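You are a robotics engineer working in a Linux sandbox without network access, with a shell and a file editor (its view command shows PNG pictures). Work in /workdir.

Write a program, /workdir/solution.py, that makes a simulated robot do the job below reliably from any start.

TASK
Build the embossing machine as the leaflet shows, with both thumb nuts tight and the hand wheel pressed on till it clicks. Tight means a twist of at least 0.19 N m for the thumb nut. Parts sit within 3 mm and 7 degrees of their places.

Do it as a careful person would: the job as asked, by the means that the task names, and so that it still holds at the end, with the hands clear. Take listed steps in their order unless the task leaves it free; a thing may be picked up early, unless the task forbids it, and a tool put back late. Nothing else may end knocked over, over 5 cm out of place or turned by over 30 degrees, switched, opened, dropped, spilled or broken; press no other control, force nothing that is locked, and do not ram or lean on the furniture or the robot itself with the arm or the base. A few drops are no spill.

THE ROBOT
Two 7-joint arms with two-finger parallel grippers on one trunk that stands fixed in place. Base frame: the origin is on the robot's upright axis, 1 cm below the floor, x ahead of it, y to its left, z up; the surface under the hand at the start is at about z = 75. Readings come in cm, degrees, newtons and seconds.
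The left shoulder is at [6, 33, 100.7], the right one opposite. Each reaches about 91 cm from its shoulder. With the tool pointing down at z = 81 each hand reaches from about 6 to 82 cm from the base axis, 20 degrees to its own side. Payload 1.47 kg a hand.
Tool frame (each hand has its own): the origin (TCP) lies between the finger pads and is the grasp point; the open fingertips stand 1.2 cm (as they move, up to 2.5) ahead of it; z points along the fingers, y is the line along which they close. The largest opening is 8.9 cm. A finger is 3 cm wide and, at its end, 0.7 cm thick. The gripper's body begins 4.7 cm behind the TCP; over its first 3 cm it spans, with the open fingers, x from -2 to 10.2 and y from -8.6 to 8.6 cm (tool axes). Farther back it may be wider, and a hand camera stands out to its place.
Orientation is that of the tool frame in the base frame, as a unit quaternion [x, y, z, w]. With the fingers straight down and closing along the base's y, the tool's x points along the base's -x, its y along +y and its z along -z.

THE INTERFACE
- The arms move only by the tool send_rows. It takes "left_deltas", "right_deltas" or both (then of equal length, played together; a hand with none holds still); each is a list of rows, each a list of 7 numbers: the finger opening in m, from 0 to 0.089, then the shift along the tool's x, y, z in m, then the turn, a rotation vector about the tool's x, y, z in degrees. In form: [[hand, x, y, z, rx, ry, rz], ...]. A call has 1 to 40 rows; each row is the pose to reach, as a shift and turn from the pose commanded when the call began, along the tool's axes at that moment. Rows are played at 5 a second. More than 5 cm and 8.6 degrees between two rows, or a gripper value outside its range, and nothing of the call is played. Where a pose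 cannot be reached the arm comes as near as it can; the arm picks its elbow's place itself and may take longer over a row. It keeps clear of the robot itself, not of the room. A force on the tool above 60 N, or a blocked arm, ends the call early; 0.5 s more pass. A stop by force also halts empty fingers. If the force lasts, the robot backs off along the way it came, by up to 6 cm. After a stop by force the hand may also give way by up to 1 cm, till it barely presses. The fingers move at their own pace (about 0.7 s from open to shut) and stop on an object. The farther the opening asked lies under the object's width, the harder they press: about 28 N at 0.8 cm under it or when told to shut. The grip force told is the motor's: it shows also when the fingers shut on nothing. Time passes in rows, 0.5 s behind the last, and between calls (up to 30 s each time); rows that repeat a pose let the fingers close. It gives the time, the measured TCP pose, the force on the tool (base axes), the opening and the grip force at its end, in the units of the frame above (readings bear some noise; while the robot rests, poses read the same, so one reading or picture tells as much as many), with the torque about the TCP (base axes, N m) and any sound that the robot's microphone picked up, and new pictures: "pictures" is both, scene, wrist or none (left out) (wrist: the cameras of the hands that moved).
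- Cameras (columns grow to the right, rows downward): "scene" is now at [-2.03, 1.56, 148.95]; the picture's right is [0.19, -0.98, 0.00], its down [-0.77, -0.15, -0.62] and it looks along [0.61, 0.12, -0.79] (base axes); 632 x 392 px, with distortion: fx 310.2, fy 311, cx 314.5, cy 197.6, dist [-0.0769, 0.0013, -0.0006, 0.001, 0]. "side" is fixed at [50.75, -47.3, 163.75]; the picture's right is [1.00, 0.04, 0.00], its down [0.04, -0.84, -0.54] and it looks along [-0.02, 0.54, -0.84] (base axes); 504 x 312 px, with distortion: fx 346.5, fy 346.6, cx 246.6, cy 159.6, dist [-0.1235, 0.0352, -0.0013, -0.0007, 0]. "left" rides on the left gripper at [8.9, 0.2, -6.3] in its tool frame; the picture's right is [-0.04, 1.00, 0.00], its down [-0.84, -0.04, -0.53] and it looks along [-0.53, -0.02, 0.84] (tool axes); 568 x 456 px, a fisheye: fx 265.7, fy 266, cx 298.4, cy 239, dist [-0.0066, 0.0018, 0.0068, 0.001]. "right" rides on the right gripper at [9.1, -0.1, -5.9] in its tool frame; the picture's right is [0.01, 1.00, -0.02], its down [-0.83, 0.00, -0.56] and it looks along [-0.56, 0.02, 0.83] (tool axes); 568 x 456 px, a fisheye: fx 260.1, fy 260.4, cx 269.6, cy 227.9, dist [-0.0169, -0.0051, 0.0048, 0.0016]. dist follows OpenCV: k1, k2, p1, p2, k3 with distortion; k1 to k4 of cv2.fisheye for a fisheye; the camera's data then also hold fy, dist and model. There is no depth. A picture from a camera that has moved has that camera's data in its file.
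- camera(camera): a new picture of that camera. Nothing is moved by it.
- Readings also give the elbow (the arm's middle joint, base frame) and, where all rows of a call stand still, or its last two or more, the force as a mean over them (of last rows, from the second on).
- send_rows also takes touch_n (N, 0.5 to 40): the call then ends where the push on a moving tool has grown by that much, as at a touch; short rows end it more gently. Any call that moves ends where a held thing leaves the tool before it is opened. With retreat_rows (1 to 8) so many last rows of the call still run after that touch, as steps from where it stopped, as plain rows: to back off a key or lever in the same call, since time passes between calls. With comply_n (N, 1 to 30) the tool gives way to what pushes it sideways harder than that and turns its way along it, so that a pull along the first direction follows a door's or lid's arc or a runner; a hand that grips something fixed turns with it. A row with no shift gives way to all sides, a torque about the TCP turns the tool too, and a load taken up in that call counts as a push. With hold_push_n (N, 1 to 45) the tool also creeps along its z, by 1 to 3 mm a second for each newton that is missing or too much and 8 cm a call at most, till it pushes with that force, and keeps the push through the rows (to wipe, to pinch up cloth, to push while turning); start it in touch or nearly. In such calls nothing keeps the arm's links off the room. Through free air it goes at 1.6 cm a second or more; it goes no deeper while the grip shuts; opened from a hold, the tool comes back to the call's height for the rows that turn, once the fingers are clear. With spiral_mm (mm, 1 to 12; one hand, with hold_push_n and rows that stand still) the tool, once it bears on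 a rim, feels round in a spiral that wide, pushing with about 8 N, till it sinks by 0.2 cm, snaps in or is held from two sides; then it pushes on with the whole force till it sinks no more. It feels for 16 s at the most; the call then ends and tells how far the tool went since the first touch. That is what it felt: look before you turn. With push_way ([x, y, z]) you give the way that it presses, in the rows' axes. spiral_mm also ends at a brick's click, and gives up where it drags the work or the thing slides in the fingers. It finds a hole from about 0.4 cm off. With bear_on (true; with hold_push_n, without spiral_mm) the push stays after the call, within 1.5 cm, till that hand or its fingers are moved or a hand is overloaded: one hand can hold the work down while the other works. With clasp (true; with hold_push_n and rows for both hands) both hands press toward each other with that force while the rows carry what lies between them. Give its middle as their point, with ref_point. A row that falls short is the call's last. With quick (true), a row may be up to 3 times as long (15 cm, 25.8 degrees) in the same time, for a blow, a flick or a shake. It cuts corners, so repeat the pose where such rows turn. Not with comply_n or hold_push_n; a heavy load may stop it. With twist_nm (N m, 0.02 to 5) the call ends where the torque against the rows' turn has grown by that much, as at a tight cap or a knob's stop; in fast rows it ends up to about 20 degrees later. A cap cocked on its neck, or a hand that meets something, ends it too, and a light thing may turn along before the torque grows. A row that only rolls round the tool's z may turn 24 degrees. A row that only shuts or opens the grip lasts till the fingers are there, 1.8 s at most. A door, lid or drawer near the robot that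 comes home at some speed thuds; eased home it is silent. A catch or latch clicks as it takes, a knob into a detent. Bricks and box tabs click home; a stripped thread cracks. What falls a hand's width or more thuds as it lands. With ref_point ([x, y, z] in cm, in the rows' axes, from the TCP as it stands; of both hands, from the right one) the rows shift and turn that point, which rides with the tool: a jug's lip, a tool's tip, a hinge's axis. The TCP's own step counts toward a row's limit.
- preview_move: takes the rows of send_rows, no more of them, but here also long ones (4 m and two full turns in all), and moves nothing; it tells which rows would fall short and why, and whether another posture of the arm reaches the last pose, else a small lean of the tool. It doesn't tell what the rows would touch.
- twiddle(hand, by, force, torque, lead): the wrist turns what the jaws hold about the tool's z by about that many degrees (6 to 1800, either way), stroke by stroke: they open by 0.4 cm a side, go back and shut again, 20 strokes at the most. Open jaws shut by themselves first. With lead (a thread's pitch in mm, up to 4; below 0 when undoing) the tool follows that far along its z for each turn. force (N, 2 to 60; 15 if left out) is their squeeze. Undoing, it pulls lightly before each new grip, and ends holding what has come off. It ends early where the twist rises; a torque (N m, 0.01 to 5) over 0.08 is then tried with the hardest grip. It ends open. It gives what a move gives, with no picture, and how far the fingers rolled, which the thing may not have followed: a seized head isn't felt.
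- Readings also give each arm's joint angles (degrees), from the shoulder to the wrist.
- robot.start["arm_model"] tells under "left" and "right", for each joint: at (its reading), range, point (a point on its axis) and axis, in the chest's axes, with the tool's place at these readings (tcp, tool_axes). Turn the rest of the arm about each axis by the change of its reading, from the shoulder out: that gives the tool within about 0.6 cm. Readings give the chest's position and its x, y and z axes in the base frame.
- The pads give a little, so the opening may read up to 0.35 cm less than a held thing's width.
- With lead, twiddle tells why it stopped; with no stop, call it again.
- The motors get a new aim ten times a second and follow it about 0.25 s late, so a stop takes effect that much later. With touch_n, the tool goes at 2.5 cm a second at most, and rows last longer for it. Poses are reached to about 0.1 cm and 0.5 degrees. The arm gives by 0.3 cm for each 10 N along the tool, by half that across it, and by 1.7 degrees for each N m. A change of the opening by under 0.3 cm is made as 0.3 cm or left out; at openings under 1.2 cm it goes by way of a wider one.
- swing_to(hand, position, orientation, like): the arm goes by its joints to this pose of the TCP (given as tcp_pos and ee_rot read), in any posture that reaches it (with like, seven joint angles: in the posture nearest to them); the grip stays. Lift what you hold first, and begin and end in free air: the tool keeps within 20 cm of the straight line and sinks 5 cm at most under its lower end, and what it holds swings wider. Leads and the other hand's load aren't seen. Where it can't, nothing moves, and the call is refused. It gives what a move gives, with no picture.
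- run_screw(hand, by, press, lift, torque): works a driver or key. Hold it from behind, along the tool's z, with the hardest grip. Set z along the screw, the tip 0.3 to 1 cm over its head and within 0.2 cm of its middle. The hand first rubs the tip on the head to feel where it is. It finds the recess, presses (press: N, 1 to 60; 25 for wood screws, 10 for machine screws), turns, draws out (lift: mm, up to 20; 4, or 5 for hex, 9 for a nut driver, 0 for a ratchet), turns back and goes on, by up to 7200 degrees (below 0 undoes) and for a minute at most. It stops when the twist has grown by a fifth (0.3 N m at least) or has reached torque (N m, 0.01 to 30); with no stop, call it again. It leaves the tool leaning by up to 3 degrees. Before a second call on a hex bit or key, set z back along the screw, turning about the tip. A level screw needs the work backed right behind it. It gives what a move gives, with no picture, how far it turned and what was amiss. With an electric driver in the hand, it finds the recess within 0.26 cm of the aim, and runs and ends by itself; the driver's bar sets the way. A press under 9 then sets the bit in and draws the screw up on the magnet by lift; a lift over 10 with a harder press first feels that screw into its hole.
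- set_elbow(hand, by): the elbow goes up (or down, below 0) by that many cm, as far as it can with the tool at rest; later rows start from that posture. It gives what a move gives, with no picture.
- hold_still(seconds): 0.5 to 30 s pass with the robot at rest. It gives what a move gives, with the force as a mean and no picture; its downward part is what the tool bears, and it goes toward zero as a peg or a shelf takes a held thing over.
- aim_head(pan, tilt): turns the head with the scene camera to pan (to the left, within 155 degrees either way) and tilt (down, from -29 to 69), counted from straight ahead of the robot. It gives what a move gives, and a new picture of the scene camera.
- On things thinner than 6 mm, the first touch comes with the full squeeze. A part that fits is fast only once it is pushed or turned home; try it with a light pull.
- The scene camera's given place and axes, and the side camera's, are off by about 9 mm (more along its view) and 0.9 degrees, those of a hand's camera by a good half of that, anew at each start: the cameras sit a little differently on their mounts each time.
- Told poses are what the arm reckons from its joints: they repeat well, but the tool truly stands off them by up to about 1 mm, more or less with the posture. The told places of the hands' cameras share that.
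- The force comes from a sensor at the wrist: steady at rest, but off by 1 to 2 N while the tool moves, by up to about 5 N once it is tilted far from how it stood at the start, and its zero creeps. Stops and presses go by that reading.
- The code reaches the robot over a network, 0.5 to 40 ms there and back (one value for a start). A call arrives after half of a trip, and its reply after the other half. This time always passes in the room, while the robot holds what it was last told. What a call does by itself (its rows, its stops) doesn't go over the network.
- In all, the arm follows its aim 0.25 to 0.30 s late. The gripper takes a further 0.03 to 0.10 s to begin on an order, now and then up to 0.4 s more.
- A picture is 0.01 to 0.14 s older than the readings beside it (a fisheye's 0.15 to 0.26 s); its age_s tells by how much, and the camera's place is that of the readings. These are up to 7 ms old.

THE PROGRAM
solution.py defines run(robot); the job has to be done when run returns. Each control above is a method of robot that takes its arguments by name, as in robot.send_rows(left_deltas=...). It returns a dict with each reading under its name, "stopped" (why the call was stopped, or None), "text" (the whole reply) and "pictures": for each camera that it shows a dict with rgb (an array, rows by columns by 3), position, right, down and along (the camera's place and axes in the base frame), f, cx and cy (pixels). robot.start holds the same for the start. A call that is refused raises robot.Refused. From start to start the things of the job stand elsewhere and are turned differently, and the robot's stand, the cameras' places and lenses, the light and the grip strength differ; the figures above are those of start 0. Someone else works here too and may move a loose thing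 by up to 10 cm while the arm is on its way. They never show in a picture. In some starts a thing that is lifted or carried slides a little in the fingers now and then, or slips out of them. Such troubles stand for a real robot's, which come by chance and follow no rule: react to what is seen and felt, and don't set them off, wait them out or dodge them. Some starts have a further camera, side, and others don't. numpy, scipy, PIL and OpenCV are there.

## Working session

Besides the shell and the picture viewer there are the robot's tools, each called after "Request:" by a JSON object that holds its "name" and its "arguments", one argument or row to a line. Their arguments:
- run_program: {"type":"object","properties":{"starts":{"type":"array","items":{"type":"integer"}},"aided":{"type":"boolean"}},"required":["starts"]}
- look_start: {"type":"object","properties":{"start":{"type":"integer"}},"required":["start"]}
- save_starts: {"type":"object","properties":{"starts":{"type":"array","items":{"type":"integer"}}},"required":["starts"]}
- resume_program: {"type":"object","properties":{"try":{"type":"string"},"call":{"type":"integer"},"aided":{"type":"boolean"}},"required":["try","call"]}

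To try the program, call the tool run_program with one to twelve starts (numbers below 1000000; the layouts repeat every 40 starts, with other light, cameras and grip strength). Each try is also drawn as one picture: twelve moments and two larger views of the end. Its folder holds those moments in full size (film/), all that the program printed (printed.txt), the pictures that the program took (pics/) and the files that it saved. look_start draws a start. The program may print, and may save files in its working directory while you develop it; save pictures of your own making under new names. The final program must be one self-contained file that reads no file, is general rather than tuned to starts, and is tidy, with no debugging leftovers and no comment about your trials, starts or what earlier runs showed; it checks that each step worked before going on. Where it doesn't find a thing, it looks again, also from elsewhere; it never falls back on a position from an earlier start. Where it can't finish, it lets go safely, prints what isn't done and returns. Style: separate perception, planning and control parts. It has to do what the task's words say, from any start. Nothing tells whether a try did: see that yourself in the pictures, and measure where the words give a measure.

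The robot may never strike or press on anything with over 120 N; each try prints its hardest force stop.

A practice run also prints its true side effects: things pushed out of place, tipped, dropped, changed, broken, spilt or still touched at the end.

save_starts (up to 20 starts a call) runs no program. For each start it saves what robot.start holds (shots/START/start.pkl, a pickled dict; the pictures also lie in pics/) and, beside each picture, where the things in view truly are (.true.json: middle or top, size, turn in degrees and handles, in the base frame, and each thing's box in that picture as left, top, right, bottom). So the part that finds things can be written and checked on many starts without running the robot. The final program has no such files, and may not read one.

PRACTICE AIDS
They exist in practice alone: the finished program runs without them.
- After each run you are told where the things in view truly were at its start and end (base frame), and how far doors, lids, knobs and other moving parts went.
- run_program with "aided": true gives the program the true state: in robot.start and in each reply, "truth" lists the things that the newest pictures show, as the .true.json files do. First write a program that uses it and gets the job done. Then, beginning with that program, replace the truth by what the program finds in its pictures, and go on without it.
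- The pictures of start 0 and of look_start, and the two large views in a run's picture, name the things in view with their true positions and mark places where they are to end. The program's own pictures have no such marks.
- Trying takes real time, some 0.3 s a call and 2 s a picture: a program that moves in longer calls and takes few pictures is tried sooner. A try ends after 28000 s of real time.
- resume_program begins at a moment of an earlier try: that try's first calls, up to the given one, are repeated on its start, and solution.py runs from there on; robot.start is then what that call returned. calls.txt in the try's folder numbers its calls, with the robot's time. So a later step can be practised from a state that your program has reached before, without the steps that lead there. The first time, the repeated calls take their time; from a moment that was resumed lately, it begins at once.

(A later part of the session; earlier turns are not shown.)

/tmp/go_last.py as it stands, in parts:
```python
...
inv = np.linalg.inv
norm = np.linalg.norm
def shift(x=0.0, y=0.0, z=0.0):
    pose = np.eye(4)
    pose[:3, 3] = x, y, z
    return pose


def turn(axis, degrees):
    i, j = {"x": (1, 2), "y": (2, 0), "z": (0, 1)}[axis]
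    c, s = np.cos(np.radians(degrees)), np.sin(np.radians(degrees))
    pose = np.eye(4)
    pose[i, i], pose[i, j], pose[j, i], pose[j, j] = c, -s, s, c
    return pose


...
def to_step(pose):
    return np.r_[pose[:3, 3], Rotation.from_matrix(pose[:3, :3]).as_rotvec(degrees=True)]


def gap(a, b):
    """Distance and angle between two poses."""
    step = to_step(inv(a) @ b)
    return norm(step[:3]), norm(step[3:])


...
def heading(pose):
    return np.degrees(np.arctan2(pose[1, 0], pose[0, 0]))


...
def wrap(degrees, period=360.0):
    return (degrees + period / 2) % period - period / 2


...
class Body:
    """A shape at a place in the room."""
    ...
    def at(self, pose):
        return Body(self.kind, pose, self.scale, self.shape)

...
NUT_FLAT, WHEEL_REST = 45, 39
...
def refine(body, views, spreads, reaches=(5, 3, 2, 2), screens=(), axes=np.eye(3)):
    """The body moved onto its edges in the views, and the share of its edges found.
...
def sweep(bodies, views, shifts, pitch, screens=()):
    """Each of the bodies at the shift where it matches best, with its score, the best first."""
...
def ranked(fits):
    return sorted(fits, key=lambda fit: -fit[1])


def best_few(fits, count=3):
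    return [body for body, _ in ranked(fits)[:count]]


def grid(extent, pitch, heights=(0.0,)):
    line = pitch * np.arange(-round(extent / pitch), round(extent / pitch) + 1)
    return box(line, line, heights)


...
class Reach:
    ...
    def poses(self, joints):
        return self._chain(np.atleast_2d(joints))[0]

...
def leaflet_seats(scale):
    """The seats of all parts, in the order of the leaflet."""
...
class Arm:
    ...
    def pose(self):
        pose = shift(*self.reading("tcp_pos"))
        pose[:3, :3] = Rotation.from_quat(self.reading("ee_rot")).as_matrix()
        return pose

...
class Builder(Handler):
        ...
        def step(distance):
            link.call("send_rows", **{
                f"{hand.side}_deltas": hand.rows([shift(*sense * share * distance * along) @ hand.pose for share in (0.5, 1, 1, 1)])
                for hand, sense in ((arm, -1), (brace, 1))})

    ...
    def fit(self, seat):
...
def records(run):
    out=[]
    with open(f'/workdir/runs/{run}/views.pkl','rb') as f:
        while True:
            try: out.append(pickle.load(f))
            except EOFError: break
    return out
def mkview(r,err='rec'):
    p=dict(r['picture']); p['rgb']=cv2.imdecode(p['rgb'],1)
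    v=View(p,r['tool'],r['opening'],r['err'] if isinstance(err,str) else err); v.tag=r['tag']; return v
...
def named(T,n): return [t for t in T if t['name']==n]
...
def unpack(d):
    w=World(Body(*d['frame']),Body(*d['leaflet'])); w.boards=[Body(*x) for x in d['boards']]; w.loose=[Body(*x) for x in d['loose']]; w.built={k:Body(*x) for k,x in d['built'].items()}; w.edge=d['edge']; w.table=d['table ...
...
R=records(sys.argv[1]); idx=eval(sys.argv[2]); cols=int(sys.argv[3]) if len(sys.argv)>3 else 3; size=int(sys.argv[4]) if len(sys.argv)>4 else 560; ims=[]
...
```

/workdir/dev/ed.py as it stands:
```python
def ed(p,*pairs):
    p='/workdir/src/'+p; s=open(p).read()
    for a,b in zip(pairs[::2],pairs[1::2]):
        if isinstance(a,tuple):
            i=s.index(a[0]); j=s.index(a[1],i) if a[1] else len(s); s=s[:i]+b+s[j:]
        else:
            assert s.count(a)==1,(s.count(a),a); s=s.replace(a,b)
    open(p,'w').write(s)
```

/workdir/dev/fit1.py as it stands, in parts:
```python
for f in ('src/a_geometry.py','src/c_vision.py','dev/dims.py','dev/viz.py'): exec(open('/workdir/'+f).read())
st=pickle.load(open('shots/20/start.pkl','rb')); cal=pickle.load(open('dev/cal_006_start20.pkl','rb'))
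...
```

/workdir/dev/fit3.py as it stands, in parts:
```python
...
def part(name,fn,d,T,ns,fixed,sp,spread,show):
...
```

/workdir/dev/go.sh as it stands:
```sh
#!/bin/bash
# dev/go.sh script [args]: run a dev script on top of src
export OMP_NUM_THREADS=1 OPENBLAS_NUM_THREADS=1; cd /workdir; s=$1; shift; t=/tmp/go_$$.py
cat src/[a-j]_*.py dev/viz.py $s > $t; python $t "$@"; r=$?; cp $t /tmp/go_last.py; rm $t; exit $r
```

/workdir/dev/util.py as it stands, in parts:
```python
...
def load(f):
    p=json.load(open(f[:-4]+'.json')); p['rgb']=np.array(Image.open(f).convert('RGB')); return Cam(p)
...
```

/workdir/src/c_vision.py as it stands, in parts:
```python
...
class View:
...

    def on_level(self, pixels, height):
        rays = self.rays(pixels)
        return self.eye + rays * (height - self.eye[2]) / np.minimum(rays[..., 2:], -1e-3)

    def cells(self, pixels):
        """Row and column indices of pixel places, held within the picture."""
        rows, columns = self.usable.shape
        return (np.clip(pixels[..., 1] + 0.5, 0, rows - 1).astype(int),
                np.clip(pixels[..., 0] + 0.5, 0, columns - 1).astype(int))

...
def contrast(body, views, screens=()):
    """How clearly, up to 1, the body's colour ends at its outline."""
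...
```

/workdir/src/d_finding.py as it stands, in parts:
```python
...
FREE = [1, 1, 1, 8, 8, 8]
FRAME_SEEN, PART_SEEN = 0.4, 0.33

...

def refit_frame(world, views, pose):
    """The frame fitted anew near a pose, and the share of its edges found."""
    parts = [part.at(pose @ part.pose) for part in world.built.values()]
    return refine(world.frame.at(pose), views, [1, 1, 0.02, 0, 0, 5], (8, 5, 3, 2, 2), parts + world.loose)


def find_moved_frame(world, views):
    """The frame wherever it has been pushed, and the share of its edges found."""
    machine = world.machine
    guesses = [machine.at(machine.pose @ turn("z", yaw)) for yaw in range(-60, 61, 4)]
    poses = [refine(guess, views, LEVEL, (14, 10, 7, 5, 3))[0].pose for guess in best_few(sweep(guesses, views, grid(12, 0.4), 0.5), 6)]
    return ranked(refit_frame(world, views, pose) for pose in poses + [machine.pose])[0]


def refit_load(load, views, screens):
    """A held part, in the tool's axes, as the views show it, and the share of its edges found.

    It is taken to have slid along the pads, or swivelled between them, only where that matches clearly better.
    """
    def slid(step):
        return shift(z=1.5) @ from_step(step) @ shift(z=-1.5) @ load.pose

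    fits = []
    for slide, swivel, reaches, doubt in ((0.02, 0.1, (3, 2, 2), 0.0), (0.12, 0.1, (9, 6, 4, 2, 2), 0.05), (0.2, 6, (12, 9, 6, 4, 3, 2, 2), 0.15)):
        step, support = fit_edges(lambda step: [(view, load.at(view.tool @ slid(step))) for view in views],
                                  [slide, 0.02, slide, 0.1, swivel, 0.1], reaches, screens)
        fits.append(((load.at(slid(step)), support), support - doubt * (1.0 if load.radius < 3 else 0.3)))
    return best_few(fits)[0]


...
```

```bash
cd /workdir && grep -n -B12 -A12 "slipped" runs/020_start16/log.txt | sed 's/  */ /g' | cut -c1-260
```

```text
285-#210 t=None camera left n=0 {'camera': 'left'} view 58 ['taken']
286->> sight bridge 0.84 0.79 [ 0.04 0.03 -0.01 0.02 0. 0.19] true-est [-0.02 -0.12 0.1 ] yaw 0.4 tilt 8
287-#211 t=537.5 send_rows left n=18 {} p=[70.88, 13.75, 81.65] F=[0.49, 0.5, -0.26] M=[-0.05, 0.06, -0.02] w=2.69/0.1 q=[10, 49, 13, 72, -20, 58, -107] 
288-#212 t=None camera left n=0 {'camera': 'left'} view 59 ['taken']
289->> sight bridge 0.78 0.62 [-0.01 0.02 0.01 1.57 -0.38 -0.04] true-est [-0.05 -0.13 0.09] yaw 0.4 tilt 8
290-#213 t=540.9 send_rows left n=12 {'touch_n': 4.0} p=[71.26, 13.8, 78.64] F=[0.34, 0.38, -0.14] M=[-0.08, 0.06, -0.02] w=2.69/0.1 q=[11, 53, 12, 69, -21, 58, -107] 
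291-#214 t=542.5 send_rows left n=5 {'touch_n': 4.0} p=[71.2, 13.92, 78.23] F=[0.48, 0.37, -0.17] M=[-0.07, 0.08, -0.01] w=2.69/0.0 q=[11, 53, 12, 69, -21, 58, -107] 
292-#215 t=543.6 send_rows left n=2 {} p=[71.2, 13.91, 78.24] F=[0.44, 0.34, -0.06] M=[-0.07, 0.1, -0.02] w=1.41/26.6 q=[11, 53, 12, 69, -21, 58, -107] 
293-#216 t=545.4 send_rows left n=6 {} p=[71.15, 13.93, 80.76] F=[0.4, 0.3, -0.5] M=[-0.06, 0.07, -0.03] w=1.41/26.1 q=[11, 51, 12, 69, -20, 60, -108] 
294-#217 t=549.6 send_rows left n=40 {} p=[69.36, 9.41, 95.64] F=[0.5, 0.4, -0.2] M=[-0.06, 0.07, -0.02] w=0.35/0.1 q=[18, 45, 8, 54, -12, 80, -64] ['heard: thud', 'stopped in row 17 (left hand): the held thing left the tool; the commanded pose is now the meas
295->> TROUBLE the left arm did not arrive: stopped in row 17 (left hand): the held thing left the tool; the commanded pose is now the measured one
296->> ===== top bridge call 217 cpu 50
297:>> TROUBLE the bridge slipped out of the fingers
298->> ===== top bridge call 217 cpu 50
299-#218 t=551.4 send_rows left n=6 {} p=[68.92, 11.55, 88.54] F=[0.42, 0.28, -0.41] M=[-0.06, 0.03, -0.01] w=8.83/0.0 q=[13, 44, 9, 67, -6, 69, -59] 
300-#219 t=None camera left n=0 {'camera': 'left'} view 60 ['taken']
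301-#220 t=556.5 send_rows left n=22 {} p=[71.47, 11.17, 86.21] F=[0.29, 0.47, -0.28] M=[-0.05, 0.06, -0.01] w=8.83/0.1 q=[24, 53, -11, 55, 10, 72, 54] 
302-#221 t=None camera left n=0 {'camera': 'left'} view 61 ['taken']
303-#222 t=560.8 send_rows left n=18 {} p=[67.7, 11.46, 86.28] F=[0.28, 0.3, -0.21] M=[-0.05, 0.02, -0.02] w=8.83/0.0 q=[37, 45, -27, 73, 21, 66, 138] 
304-#223 t=562.1 swing_to left n=0 {} p=[67.66, 11.45, 86.27] F=[0.1, 0.2, 0.0] M=[-0.03, 0.03, -0.02] w=8.83/0.1 q=[19, 42, 0, 74, 0, 64, 149] 
305-#224 t=None camera left n=0 {'camera': 'left'} view 62 ['taken']
306-#225 t=569.4 send_rows left n=7 {} p=[70.13, 7.07, 89.63] F=[0.29, 0.21, -0.07] M=[-0.01, 0.05, -0.02] w=8.83/0.0 q=[20, 53, 5, 50, -4, 77, 124] 
307-#226 t=None camera left n=0 {'camera': 'left'} view 63 ['taken']
308-#227 t=574.7 send_rows left n=23 {} p=[71.69, 8.65, 87.59] F=[0.18, 0.29, -0.34] M=[-0.05, 0.02, -0.02] w=8.83/0.0 q=[11, 58, 21, 46, -18, 78, 7] 
309-#228 t=575.9 swing_to left n=0 {} p=[71.74, 8.66, 87.54] F=[0.3, 0.1, -0.3] M=[-0.03, 0.05, -0.01] w=8.83/0.1 q=[20, 57, 0, 46, 0, 77, 0] 
```

```bash
cd /workdir && cat dev/viz.py && python - <<'P'
import pickle
f=open('runs/020_start19/views.pkl','rb'); R=[]
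while True:
    try: R.append(pickle.load(f))
    except EOFError: break
print(len(R)); print(R[80]['truth'][:3])
P
```

```text
import json,glob,pickle,time,sys
from PIL import Image
np.set_printoptions(precision=3,suppress=True,linewidth=170)
def loadpic(f):
    p=json.load(open(f[:-4]+'.json')); p['rgb']=np.array(Image.open(f).convert('RGB')); return p
def tile(ims,cols):
    h=max(i.shape[0] for i in ims);w=max(i.shape[1] for i in ims)
    W=np.zeros((h*((len(ims)+cols-1)//cols),w*cols,3),np.uint8)
    for k,i in enumerate(ims): W[h*(k//cols):h*(k//cols)+i.shape[0],w*(k%cols):w*(k%cols)+i.shape[1]]=i
    return W
def save(a,f='/workdir/dev/m.png'): Image.fromarray(a).save(f)
def draw(v,bodies,size=450,screens=(),gamma=1.3,focus=None,half=None,dots=True):
    outs=[v.outline(b,screens)[1] for b in bodies]
    if isinstance(focus,str): c=np.array(v.rgb.shape[1::-1])/2; h=c[0]
    elif focus is not None: c=v.pixels(np.asarray(focus,float)); h=half
    else:
        P=outs[0] if len(outs[0]) else np.array([[0,0],[568,456.]]); c=(P.min(0)+P.max(0))/2; h=half or np.ptp(P,axis=0).max()/2+10
    k=size/(2*h); sg=-1 if v.fisheye else 1
    M=np.array([[sg*k,0,size/2-sg*k*c[0]],[0,sg*k,size/2-sg*k*c[1]]])
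    im=cv2.warpAffine((255*(v.rgb/255)**(1/gamma)).astype(np.uint8),M,(size,size),flags=cv2.INTER_CUBIC)
    for n,P in enumerate(outs if dots else []):
        for p in P@M[:,:2].T+M[:,2]:
            if k>1.5: cv2.circle(im,(int(p[0]*16),int(p[1]*16)),14,[(0,255,0),(255,0,0),(0,255,255),(255,255,0)][n%4],-1,cv2.LINE_AA,4)
            elif 0<=p[0]<size-1 and 0<=p[1]<size-1: im[int(p[1]+.5),int(p[0]+.5)]=[(0,255,0),(255,0,0),(0,255,255),(255,255,0)][n%4]
    return im
def truth(s):
    th={}
    for f in glob.glob(f'/workdir/shots/{s}/pics/*.true.json'):
        for t in json.load(open(f))['things']: th[(t['name'],tuple(t['centre']))]=t
    return list(th.values())

def records(run):
    out=[]
    with open(f'/workdir/runs/{run}/views.pkl','rb') as f:
        while True:
            try: out.append(pickle.load(f))
            except EOFError: break
    return out
def mkview(r,err='rec'):
    p=dict(r['picture']); p['rgb']=cv2.imdecode(p['rgb'],1)
    v=View(p,r['tool'],r['opening'],r['err'] if isinstance(err,str) else err); v.tag=r['tag']; return v
def raw(r):
    im=cv2.imdecode(r['picture']['rgb'],1)
    return np.ascontiguousarray(im[::-1,::-1]) if r['tool'] is not None else im
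def alltruth(R):
    T={}
    for r in R:
        for t in r['truth'] or []: T[(t['name'],tuple(t['centre']))]=t
    return list(T.values())
def named(T,n): return [t for t in T if t['name']==n]
SETS=[r.split('/')[-1] for r in sorted(glob.glob('/workdir/runs/01[01]_*'))]
def dataset(run):
    R=records(run); T=alltruth(R); have={t['name'] for t in T}; T+=[t for t in truth(int(run.split('start')[1])%40) if t['name'] not in have]
    E,F,s=pickle.load(open('/workdir/dev/cal5.pkl','rb'))[run]
    V=[mkview(r,None if r['tool'] is None else E[r['tag']=='right']) for r in R]
    return V,T,Body('frame',F,s)
def tbody(t,kind,s=1.): return Body(kind,shift(*t['centre'][:2],t['foot_top_z'][0])@turn('z',t['yaw']),s)
NM={'platform':'feed platform','bridge':'top bridge','wheel':'hand wheel','nut':'thumb nut','block':'bearing block','frame':'embosser frame'}
def pack(w):
    b=lambda x:(x.kind,x.pose,x.scale)
    return dict(frame=b(w.frame),leaflet=b(w.leaflet),boards=[b(x) for x in w.boards],loose=[b(x) for x in w.loose],built={k:b(x) for k,x in w.built.items()},edge=w.edge,table=w.table)
def unpack(d):
    w=World(Body(*d['frame']),Body(*d['leaflet'])); w.boards=[Body(*x) for x in d['boards']]; w.loose=[Body(*x) for x in d['loose']]; w.built={k:Body(*x) for k,x in d['built'].items()}; w.edge=d['edge']; w.table=d['table']; return w
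def reaches_of(n):
    s=pickle.load(open(f'/workdir/shots/{n%40}/start.pkl','rb')); chest=shift(*s['chest position']); chest[:3,:3]=np.array(s['chest axes']).T
    return {k:Reach(s['arm_model'][k],chest) for k in ('left','right')}
def topview(w,P,g=None,k=4):
    im=np.full((100*k//2+60,130*k,3),255,np.uint8); px=lambda p:(int((65-p[1])*k),int((98-p[0])*k))
    for b in w.things()+([w.frame.at(g)] if g is not None else []):
        for s in b.shape.solids:
            c=cv2.convexHull(np.array([px(p) for p in carry(b.placement,s)])); cv2.polylines(im,[c],True,(255,0,0) if g is not None and b.pose is g else (0,0,0),1)
    p,n=w.edge; t=np.array([-n[1],n[0],0]); cv2.line(im,px(p-70*t),px(p+70*t),(0,150,0),1)
    for r in P.reaches.values():
        for h,col in((3,(0,0,255)),(16,(0,200,255))):
            R=max(d for d in np.arange(50,80,.25) if r.slack(shift(r.shoulder[0]+d,r.shoulder[1],w.table+h)@TOOL_DOWN)>.8); cv2.circle(im,px(r.shoulder),int(R*k),col,1)
    return im
96
[{'name': 'long roller', 'centre': [61.6, -3.3, 78.3], 'size': [3.0, 3.0, 15.7], 'yaw': 38.0, 'tilt': 90, 'foot_top_z': [76.5, 80.1]}, {'name': 'short roller', 'centre': [61.0, -2.6, 81.4], 'size': [3.0, 3.0, 14.1], 'yaw': -142.0, 'tilt': 90, 'foot_top_z': [79.6, 83.2]}, {'name': 'top bridge', 'centre': [61.3, -2.8, 85.4], 'size': [13.8, 5.7, 2.6], 'yaw': 128.0, 'tilt': 0, 'foot_top_z': [84.1, 86.7]}]
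```

```bash
cd /workdir && cat > dev/t8.py <<'P'
def multi(world, views, pose):
    screens = [part.at(pose @ part.pose) for part in world.built.values()] + world.loose
    frame = world.frame.at(pose)
    guesses = best_few(sweep([frame.at(pose @ turn("z", yaw)) for yaw in np.arange(-6, 6.1, 1.5)], views, grid(0.9, 0.1), 0.13, screens), 2)
    return ranked(refine(guess, views, [1, 1, 0.02, 0, 0, 5], (4, 3, 2, 2), screens) for guess in guesses + [frame])[0]
rng=np.random.default_rng(0); rows=[]
for run in sys.argv[1:]:
    R=records(run)
    for i,r in enumerate(R):
        T=named(r['truth'] or [],'embosser frame')
        if r['tool'] is None or not r['state'] or not r['state']['boards'] or not T: continue
        st=r['state']; w=unpack(st); v=mkview(r); ld=st['arms'][v.tag]['load']
        if norm((v.tool[:3,3]-w.frame.middle)[:2])>14: continue
        if ld: l=Body(*ld); v.riders.append(l.at(v.tool@l.pose))
        t=T[0]; true=shift(*t['centre'][:2],w.table)@turn('z',heading(w.frame.pose)+wrap(t['yaw']-heading(w.frame.pose),90))
        out=[]
        for k in range(2):
            p=true@shift(*rng.uniform(-.4,.4,2))@turn('z',rng.uniform(-3,3)); o=[]
            for f in (refit_frame,multi):
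                t0=time.time(); b,s=f(w,[v],p); e=to_step(inv(true)@b.pose); o+=[norm(e[:2]),abs(e[5]),s,time.time()-t0]
            rows.append(o)
            if o[4]>.2 or o[5]>1.2 or o[6]<.45: print(run,i,ld and ld[0],len(w.built),np.round(o,2))
rows=np.array(rows); print(len(rows),np.median(rows,0),(rows[:,[0,4]]>.2).mean(0))
P
(dev/go.sh dev/t8.py 020_start19 020_start9 020_start8 > /tmp/a.txt &  dev/go.sh dev/t8.py 020_start16 020_start18 020_start6 > /tmp/b.txt; wait); cat /tmp/a.txt /tmp/b.txt
```

```text
020_start19 63 None 6 [0.12 0.64 0.44 0.06 0.13 0.62 0.44 0.23]
020_start19 63 None 6 [0.12 0.63 0.44 0.06 0.13 0.61 0.44 0.2 ]
020_start19 82 platform 9 [0.32 0.88 0.51 0.04 0.68 1.18 0.51 0.18]
020_start19 82 platform 9 [0.08 0.24 0.51 0.04 0.13 1.31 0.57 0.15]
020_start19 83 None 9 [0.08 0.24 0.45 0.05 0.08 0.25 0.44 0.16]
020_start19 89 None 10 [0.07 0.5  0.42 0.05 0.07 0.99 0.43 0.2 ]
020_start19 89 None 10 [0.07 0.49 0.4  0.05 0.08 0.63 0.41 0.16]
020_start19 93 wheel 11 [0.29 0.05 0.71 0.04 0.29 0.05 0.7  0.18]
020_start19 93 wheel 11 [0.43 0.05 0.47 0.04 0.29 0.06 0.71 0.14]
020_start19 94 wheel 11 [0.29 1.75 0.45 0.03 0.2  0.59 0.59 0.17]
020_start19 94 wheel 11 [0.28 2.61 0.53 0.03 0.2  0.61 0.65 0.14]
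020_start9 45 block 4 [0.21 0.39 0.61 0.04 0.28 0.2  0.65 0.19]
020_start9 45 block 4 [0.23 0.28 0.63 0.06 0.27 0.19 0.66 0.15]
020_start9 85 None 9 [0.15 0.51 0.29 0.05 0.03 0.21 0.39 0.2 ]
020_start9 85 None 9 [0.03 0.23 0.39 0.05 0.04 0.17 0.39 0.17]
020_start9 90 platform 10 [0.22 0.96 0.5  0.05 0.03 1.28 0.57 0.2 ]
020_start9 90 platform 10 [0.16 0.52 0.52 0.05 0.03 1.25 0.56 0.16]
020_start9 91 None 10 [0.04 1.06 0.39 0.05 0.04 1.04 0.39 0.22]
020_start9 91 None 10 [0.16 0.14 0.36 0.06 0.04 1.07 0.39 0.18]
020_start9 92 None 11 [0.2  0.3  0.66 0.04 0.2  0.31 0.67 0.21]
020_start9 92 None 11 [0.21 0.33 0.67 0.04 0.22 0.41 0.69 0.16]
020_start9 98 wheel 11 [0.11 0.72 0.41 0.04 0.22 0.9  0.59 0.13]
020_start8 46 None 4 [0.11 0.12 0.51 0.06 0.24 0.12 0.79 0.23]
020_start8 46 None 4 [0.11 0.11 0.51 0.06 0.24 0.13 0.79 0.2 ]
020_start8 84 None 7 [0.08 0.58 0.66 0.06 0.27 0.21 0.6  0.24]
020_start8 86 nut 7 [0.31 6.93 0.18 0.05 1.37 1.22 0.24 0.21]
020_start8 86 nut 7 [0.18 5.29 0.18 0.05 1.15 7.31 0.29 0.18]
020_start8 87 nut 7 [0.49 0.72 0.14 0.05 1.02 3.48 0.16 0.22]
020_start8 87 nut 7 [0.74 0.66 0.17 0.05 1.02 3.47 0.17 0.18]
020_start8 88 nut 7 [0.09 1.95 0.11 0.05 0.99 0.68 0.15 0.2 ]
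020_start8 88 nut 7 [0.23 0.79 0.1  0.05 1.12 5.26 0.15 0.18]
238 [0.098 0.286 0.741 0.054 0.084 0.255 0.756 0.194] [0.143 0.08 ]
020_start16 50 block 5 [0.19 0.13 0.71 0.03 0.22 0.14 0.75 0.16]
020_start16 50 block 5 [0.18 0.13 0.69 0.03 0.2  0.17 0.73 0.13]
020_start16 85 platform 9 [0.21 0.05 0.8  0.05 0.21 0.05 0.8  0.21]
020_start16 85 platform 9 [0.21 0.04 0.8  0.05 0.21 0.06 0.81 0.18]
020_start16 89 None 9 [0.26 3.   0.22 0.05 0.05 0.2  0.38 0.2 ]
020_start16 89 None 9 [0.05 0.18 0.4  0.04 0.05 0.21 0.41 0.16]
020_start16 93 platform 10 [0.17 0.   0.57 0.04 0.2  0.5  0.66 0.19]
020_start16 93 platform 10 [0.12 0.15 0.57 0.04 0.2  0.38 0.66 0.16]
020_start16 94 platform 10 [0.14 0.2  0.31 0.04 0.28 0.62 0.56 0.19]
020_start16 94 platform 10 [0.1  2.56 0.41 0.04 0.29 0.71 0.56 0.15]
020_start16 95 None 10 [0.25 0.65 0.41 0.05 0.25 0.64 0.42 0.2 ]
020_start16 95 None 10 [0.25 0.64 0.42 0.05 0.25 0.66 0.41 0.17]
020_start16 101 wheel 11 [0.17 0.21 0.57 0.04 0.14 1.22 0.63 0.17]
020_start16 101 wheel 11 [0.12 1.01 0.66 0.04 0.16 1.42 0.63 0.14]
020_start16 102 wheel 11 [0.19 0.1  0.57 0.03 0.24 1.66 0.67 0.15]
020_start16 102 wheel 11 [0.24 1.7  0.67 0.03 0.23 1.66 0.68 0.12]
020_start16 103 None 11 [0.21 0.65 0.55 0.04 0.22 0.72 0.55 0.19]
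020_start16 103 None 11 [0.11 0.28 0.46 0.04 0.22 0.46 0.47 0.16]
020_start18 92 None 8 [0.2  0.35 0.79 0.06 0.2  0.36 0.79 0.2 ]
020_start18 94 nut 8 [0.27 0.05 0.15 0.05 0.71 3.02 0.21 0.22]
020_start18 94 nut 8 [0.22 0.35 0.17 0.05 0.71 3.01 0.22 0.18]
020_start18 95 nut 8 [0.47 0.71 0.14 0.05 0.56 1.63 0.19 0.21]
020_start18 95 nut 8 [0.28 1.55 0.14 0.05 0.39 0.15 0.15 0.18]
020_start18 96 nut 8 [0.39 3.34 0.19 0.05 0.6  2.   0.18 0.21]
020_start18 96 nut 8 [0.53 1.79 0.17 0.05 0.62 3.4  0.19 0.17]
204 [0.099 0.262 0.768 0.055 0.081 0.249 0.772 0.195] [0.127 0.103]
```

```bash
cd /workdir && cp -r src /tmp/src_before_023 && PYTHONPATH=dev python - <<'P'
from ed import ed
ed('d_finding.py',
 'FRAME_SEEN, PART_SEEN = 0.4, 0.33','FRAME_SEEN, PART_SEEN = 0.36, 0.33',
 ('def refit_frame(','def find_moved_frame'),'''def refit_frame(world, views, pose):
    """The frame fitted anew near a pose, and the share of its edges found."""
    frame, spreads = world.frame.at(pose), [1, 1, 0.02, 0, 0, 5]
    screens = [part.at(pose @ part.pose) for part in world.built.values()] + world.loose
    turned = [frame.at(pose @ turn("z", yaw)) for yaw in np.linspace(-6, 6, 9)]
    fits = [refine(guess, views, spreads, (4, 3, 2, 2), screens)
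            for guess in [frame] + best_few(sweep(turned, views, grid(0.9, 0.1), 0.13, screens), 2)]
    fits.append(refine(frame, views, spreads, (8, 5, 3, 2, 2), screens))
    return max(fits, key=lambda fit: fit[1] - 0.1 * gap(fit[0].pose, pose)[0])


''',
 '''        fits.append(((load.at(slid(step)), support), support - doubt * (1.0 if load.radius < 3 else 0.3)))
    return best_few(fits)[0]
''','''        unsure = small and norm(step[:3]) < 0.2 and abs(step[4]) < 3
        fits.append(((load if unsure else load.at(slid(step)), support), support - doubt * (1.0 if small else 0.3)))
    return best_few(fits)[0]


def find_seated(part, way_in, views, screens):
    """A part as the views show it in its seat or short of it, and how surely (up to 1) it is there."""
    spins = [part.at(part.pose @ turn("z", yaw)) for yaw in (range(0, NUT_FLAT, 9) if part.kind == "nut" else (0,))]
    short = best_few(sweep(spins, views, np.linspace(0, 1, 15)[:, None] * way_in, 0.2, screens))[0]
    fits = []
    for guess, doubt in ((part, 0.0), (short, 0.1)):
        seen, support = refine(guess, views, [0.2, 0.2, 0.2, 3, 3, 5], screens=screens)
        merit = support * np.sqrt(contrast(seen, views, screens))
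        fits.append(((seen, merit), merit - doubt))
    return best_few(fits)[0]
''',
 '''    fits = []
    for slide, swivel''','''    fits, small = [], load.radius < 3
    for slide, swivel''')
ed('c_vision.py',('    def on_level(','    def cells('),'')
P
cat > dev/t9.py <<'P'
for run in sys.argv[1:]:
    R=records(run); last=unpack(R[-1]['state']); out={}
    for i,r in enumerate(R[1:],1):
        st=r['state']
        if r['tool'] is None or not st or not st['boards'] or st['arms'][r['tag']]['load']: continue
        w=unpack(st); v=mkview(r)
        if norm((v.eye-w.frame.middle))>24: continue
        seats=leaflet_seats(w.scale); k=len(w.built)
        if k>=len(seats): continue
        seat=seats[k]; filled=i+1==len(R) and k==11 or i+1<len(R) and len(R[i+1]['state']['built'])>k
        f,s=refit_frame(w,[v],w.frame.pose)
        if s<FRAME_SEEN: continue
        w.frame=f
        for j in ([k,k+1] if filled and k<11 else [k]):
            seat=seats[j]
            if j>k: w.built[seats[k].name]=Body(seats[k].kind,seats[k].poses[0],w.scale)
            part=Body(seat.kind,f.pose@seat.poses[0],w.scale)
            seen,m=find_seated(part,f.pose[:3,:3]@np.diag(seat.way[0])[seat.way[0].argmax()],[v],[f]+w.fitted)
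            d=to_step(inv(part.pose)@seen.pose); d[:3]=(seen.middle-part.middle)@f.pose[:3,:3]
            if filled and j==k: print(run[9:],i,seat.name[:22],round(m,2),np.round(d[:3],2),np.round(d[3:]))
            else: out.setdefault(seat.kind,[]).append((round(m,2),round(norm(d[:3]),1)))
    print({k:sorted(((float(a),float(b)) for a,b in v),reverse=True)[:3] for k,v in out.items()})
P
(dev/go.sh dev/t9.py 020_start19 020_start9 > /tmp/a.txt &  dev/go.sh dev/t9.py 020_start16 020_start18 > /tmp/b.txt; wait); cat /tmp/a.txt /tmp/b.txt | sed 's/  */ /g'
```

```text
19 19 long roller 0.69 [ 0.07 -0.04 0.01] [-0. -1. -1.]
19 25 lower bearing block at 0.65 [ 0.1 -0.01 -0.06] [-0. -2. 2.]
19 31 lower bearing block at 0.66 [-0.06 -0.02 -0.01] [ 1. 2. -2.]
19 37 short roller 0.7 [ 0.09 0.07 -0.02] [-0. -1. -1.]
19 47 upper bearing block at 0.54 [-0.02 0.01 -0.01] [-0. -0. -1.]
19 57 upper bearing block at 0.51 [0.02 0.01 0.07] [ 1. -2. 2.]
19 63 top bridge 0.46 [0.05 0.02 0.09] [ 1. 0. -0.]
19 69 thumb nut at the gear 0.47 [-0.01 0.02 0.09] [ 1. -1. -2.]
19 75 thumb nut at the wheel 0.53 [0.02 0.08 0.04] [ 2. -0. -0.]
19 83 rear feed platform 0.85 [0. 0.09 0.08] [-0. 0. 0.]
19 89 front feed platform 0.77 [-0.04 -0.01 0.08] [ 0. -0. -0.]
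19 95 hand wheel 0.0 [-0. 0.04 -0.08] [1. 0. 0.]
{'block': [(0.07, 0.1), (0.07, 0.1), (0.06, 0.1)], 'short roller': [(0.29, 0.1)], 'bridge': [(0.03, 0.1)], 'nut': [(0.2, 1.5), (0.0, 0.1)], 'platform': [(0.0, 0.0), (0.0, 0.0)], 'wheel': [(0.02, 0.0)]}
9 23 long roller 0.51 [0.01 0.03 0.03] [ 0. -0. 0.]
9 29 lower bearing block at 0.56 [ 0.09 0.02 -0.1 ] [ 1. 1. -2.]
9 35 lower bearing block at 0.56 [-0.07 -0.03 -0.01] [ 0. 1. -2.]
9 41 short roller 0.6 [ 0.04 0.03 -0.01] [0. 0. 0.]
9 51 upper bearing block at 0.57 [ 0.02 -0.01 0.03] [-0. 0. 0.]
9 61 upper bearing block at 0.56 [ 0.08 -0.01 0.07] [-0. -2. 0.]
9 67 top bridge 0.67 [ 0.03 -0.02 0.08] [-1. -0. 0.]
9 73 thumb nut at the gear 0.51 [-0.03 -0.1 0.17] [ 0. 1. 17.]
9 79 thumb nut at the wheel 0.47 [ 0.03 0.07 -0.02] [ 0. -0. -0.]
9 85 rear feed platform 0.87 [-0.02 0.06 0.07] [-1. 0. 0.]
9 91 front feed platform 0.91 [-0.1 -0.06 0.1 ] [ 1. 0. -0.]
9 100 hand wheel 0.0 [ 0.09 -0.02 -0.03] [-1. 0. -0.]
{'long roller': [(0.39, 0.2), (0.38, 0.2), (0.37, 0.1)], 'block': [(0.26, 2.1), (0.26, 0.1), (0.15, 0.0)], 'short roller': [(0.28, 0.1)], 'bridge': [(0.0, 0.0)], 'nut': [(0.02, 0.1), (0.0, 0.1)], 'platform': [(0.0, 0.0), (0.0, 0.0)], 'wheel': [(0.0, 0.2), (0.0, 0.1), (0.0, 0.0)]}
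16 21 long roller 0.67 [-0.2 -0.03 0.02] [-0. 1. 1.]
16 27 lower bearing block at 0.83 [ 0.12 -0.01 -0.04] [-1. -1. 1.]
16 33 lower bearing block at 0.59 [-0.12 0.01 -0.05] [ 1. 2. -2.]
16 40 short roller 0.7 [-0.13 0.04 -0.01] [-0. 1. 1.]
16 46 upper bearing block at 0.79 [ 0.08 0.01 -0.03] [ 0. -1. -1.]
16 56 upper bearing block at 0.55 [ 0.02 -0. -0. ] [ 1. -2. 1.]
16 68 top bridge 0.7 [ 0.07 -0.03 0.06] [3. 0. 0.]
16 74 thumb nut at the gear 0.41 [-0.1 -0.08 0.23] [ 0. 2. -1.]
16 89 rear feed platform 0.76 [0.05 0.06 0.14] [-0. -0. 0.]
16 95 front feed platform 0.86 [-0.01 -0.03 0.13] [1. 0. 0.]
16 103 hand wheel 0.0 [ 0.24 -0.08 -0.02] [ 3. -0. -1.]
{'long roller': [(0.36, 3.2), (0.25, 0.1)], 'block': [(0.33, 2.0), (0.31, 0.1), (0.24, 0.1)], 'short roller': [(0.45, 1.6)], 'bridge': [(0.13, 0.1), (0.0, 0.1), (0.0, 0.0)], 'nut': [(0.05, 0.3), (0.0, 0.0)], 'platform': [(0.0, 0.0)], 'wheel': [(0.01, 0.0), (0.0, 0.0), (0.0, 0.0)]}
18 21 long roller 0.67 [-0.16 0.01 0.04] [-0. 1. 1.]
18 27 lower bearing block at 0.83 [ 0.11 0.04 -0.09] [-1. -1. -1.]
18 40 lower bearing block at 0.66 [ 0.06 -0.05 0.12] [ 1. -2. 3.]
18 46 short roller 0.7 [-0.15 -0.03 0.02] [-0. 1. 1.]
18 56 upper bearing block at 0.75 [ 0.12 0.03 -0.06] [ 0. -1. -1.]
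18 72 upper bearing block at 0.71 [-0.06 0. -0.06] [ 1. -1. -2.]
18 78 top bridge 0.55 [-0. 0.01 0.09] [ 1. -0. -0.]
18 84 thumb nut at the gear 0.42 [-0.03 0.01 0.13] [0. 1. 1.]
{'long roller': [(0.38, 3.7), (0.31, 4.4), (0.05, 0.0)], 'block': [(0.3, 0.7), (0.24, 0.1), (0.18, 2.5)], 'short roller': [(0.25, 0.1)], 'bridge': [(0.0, 0.1)], 'nut': [(0.68, 0.3), (0.59, 0.2), (0.59, 0.1)]}
```

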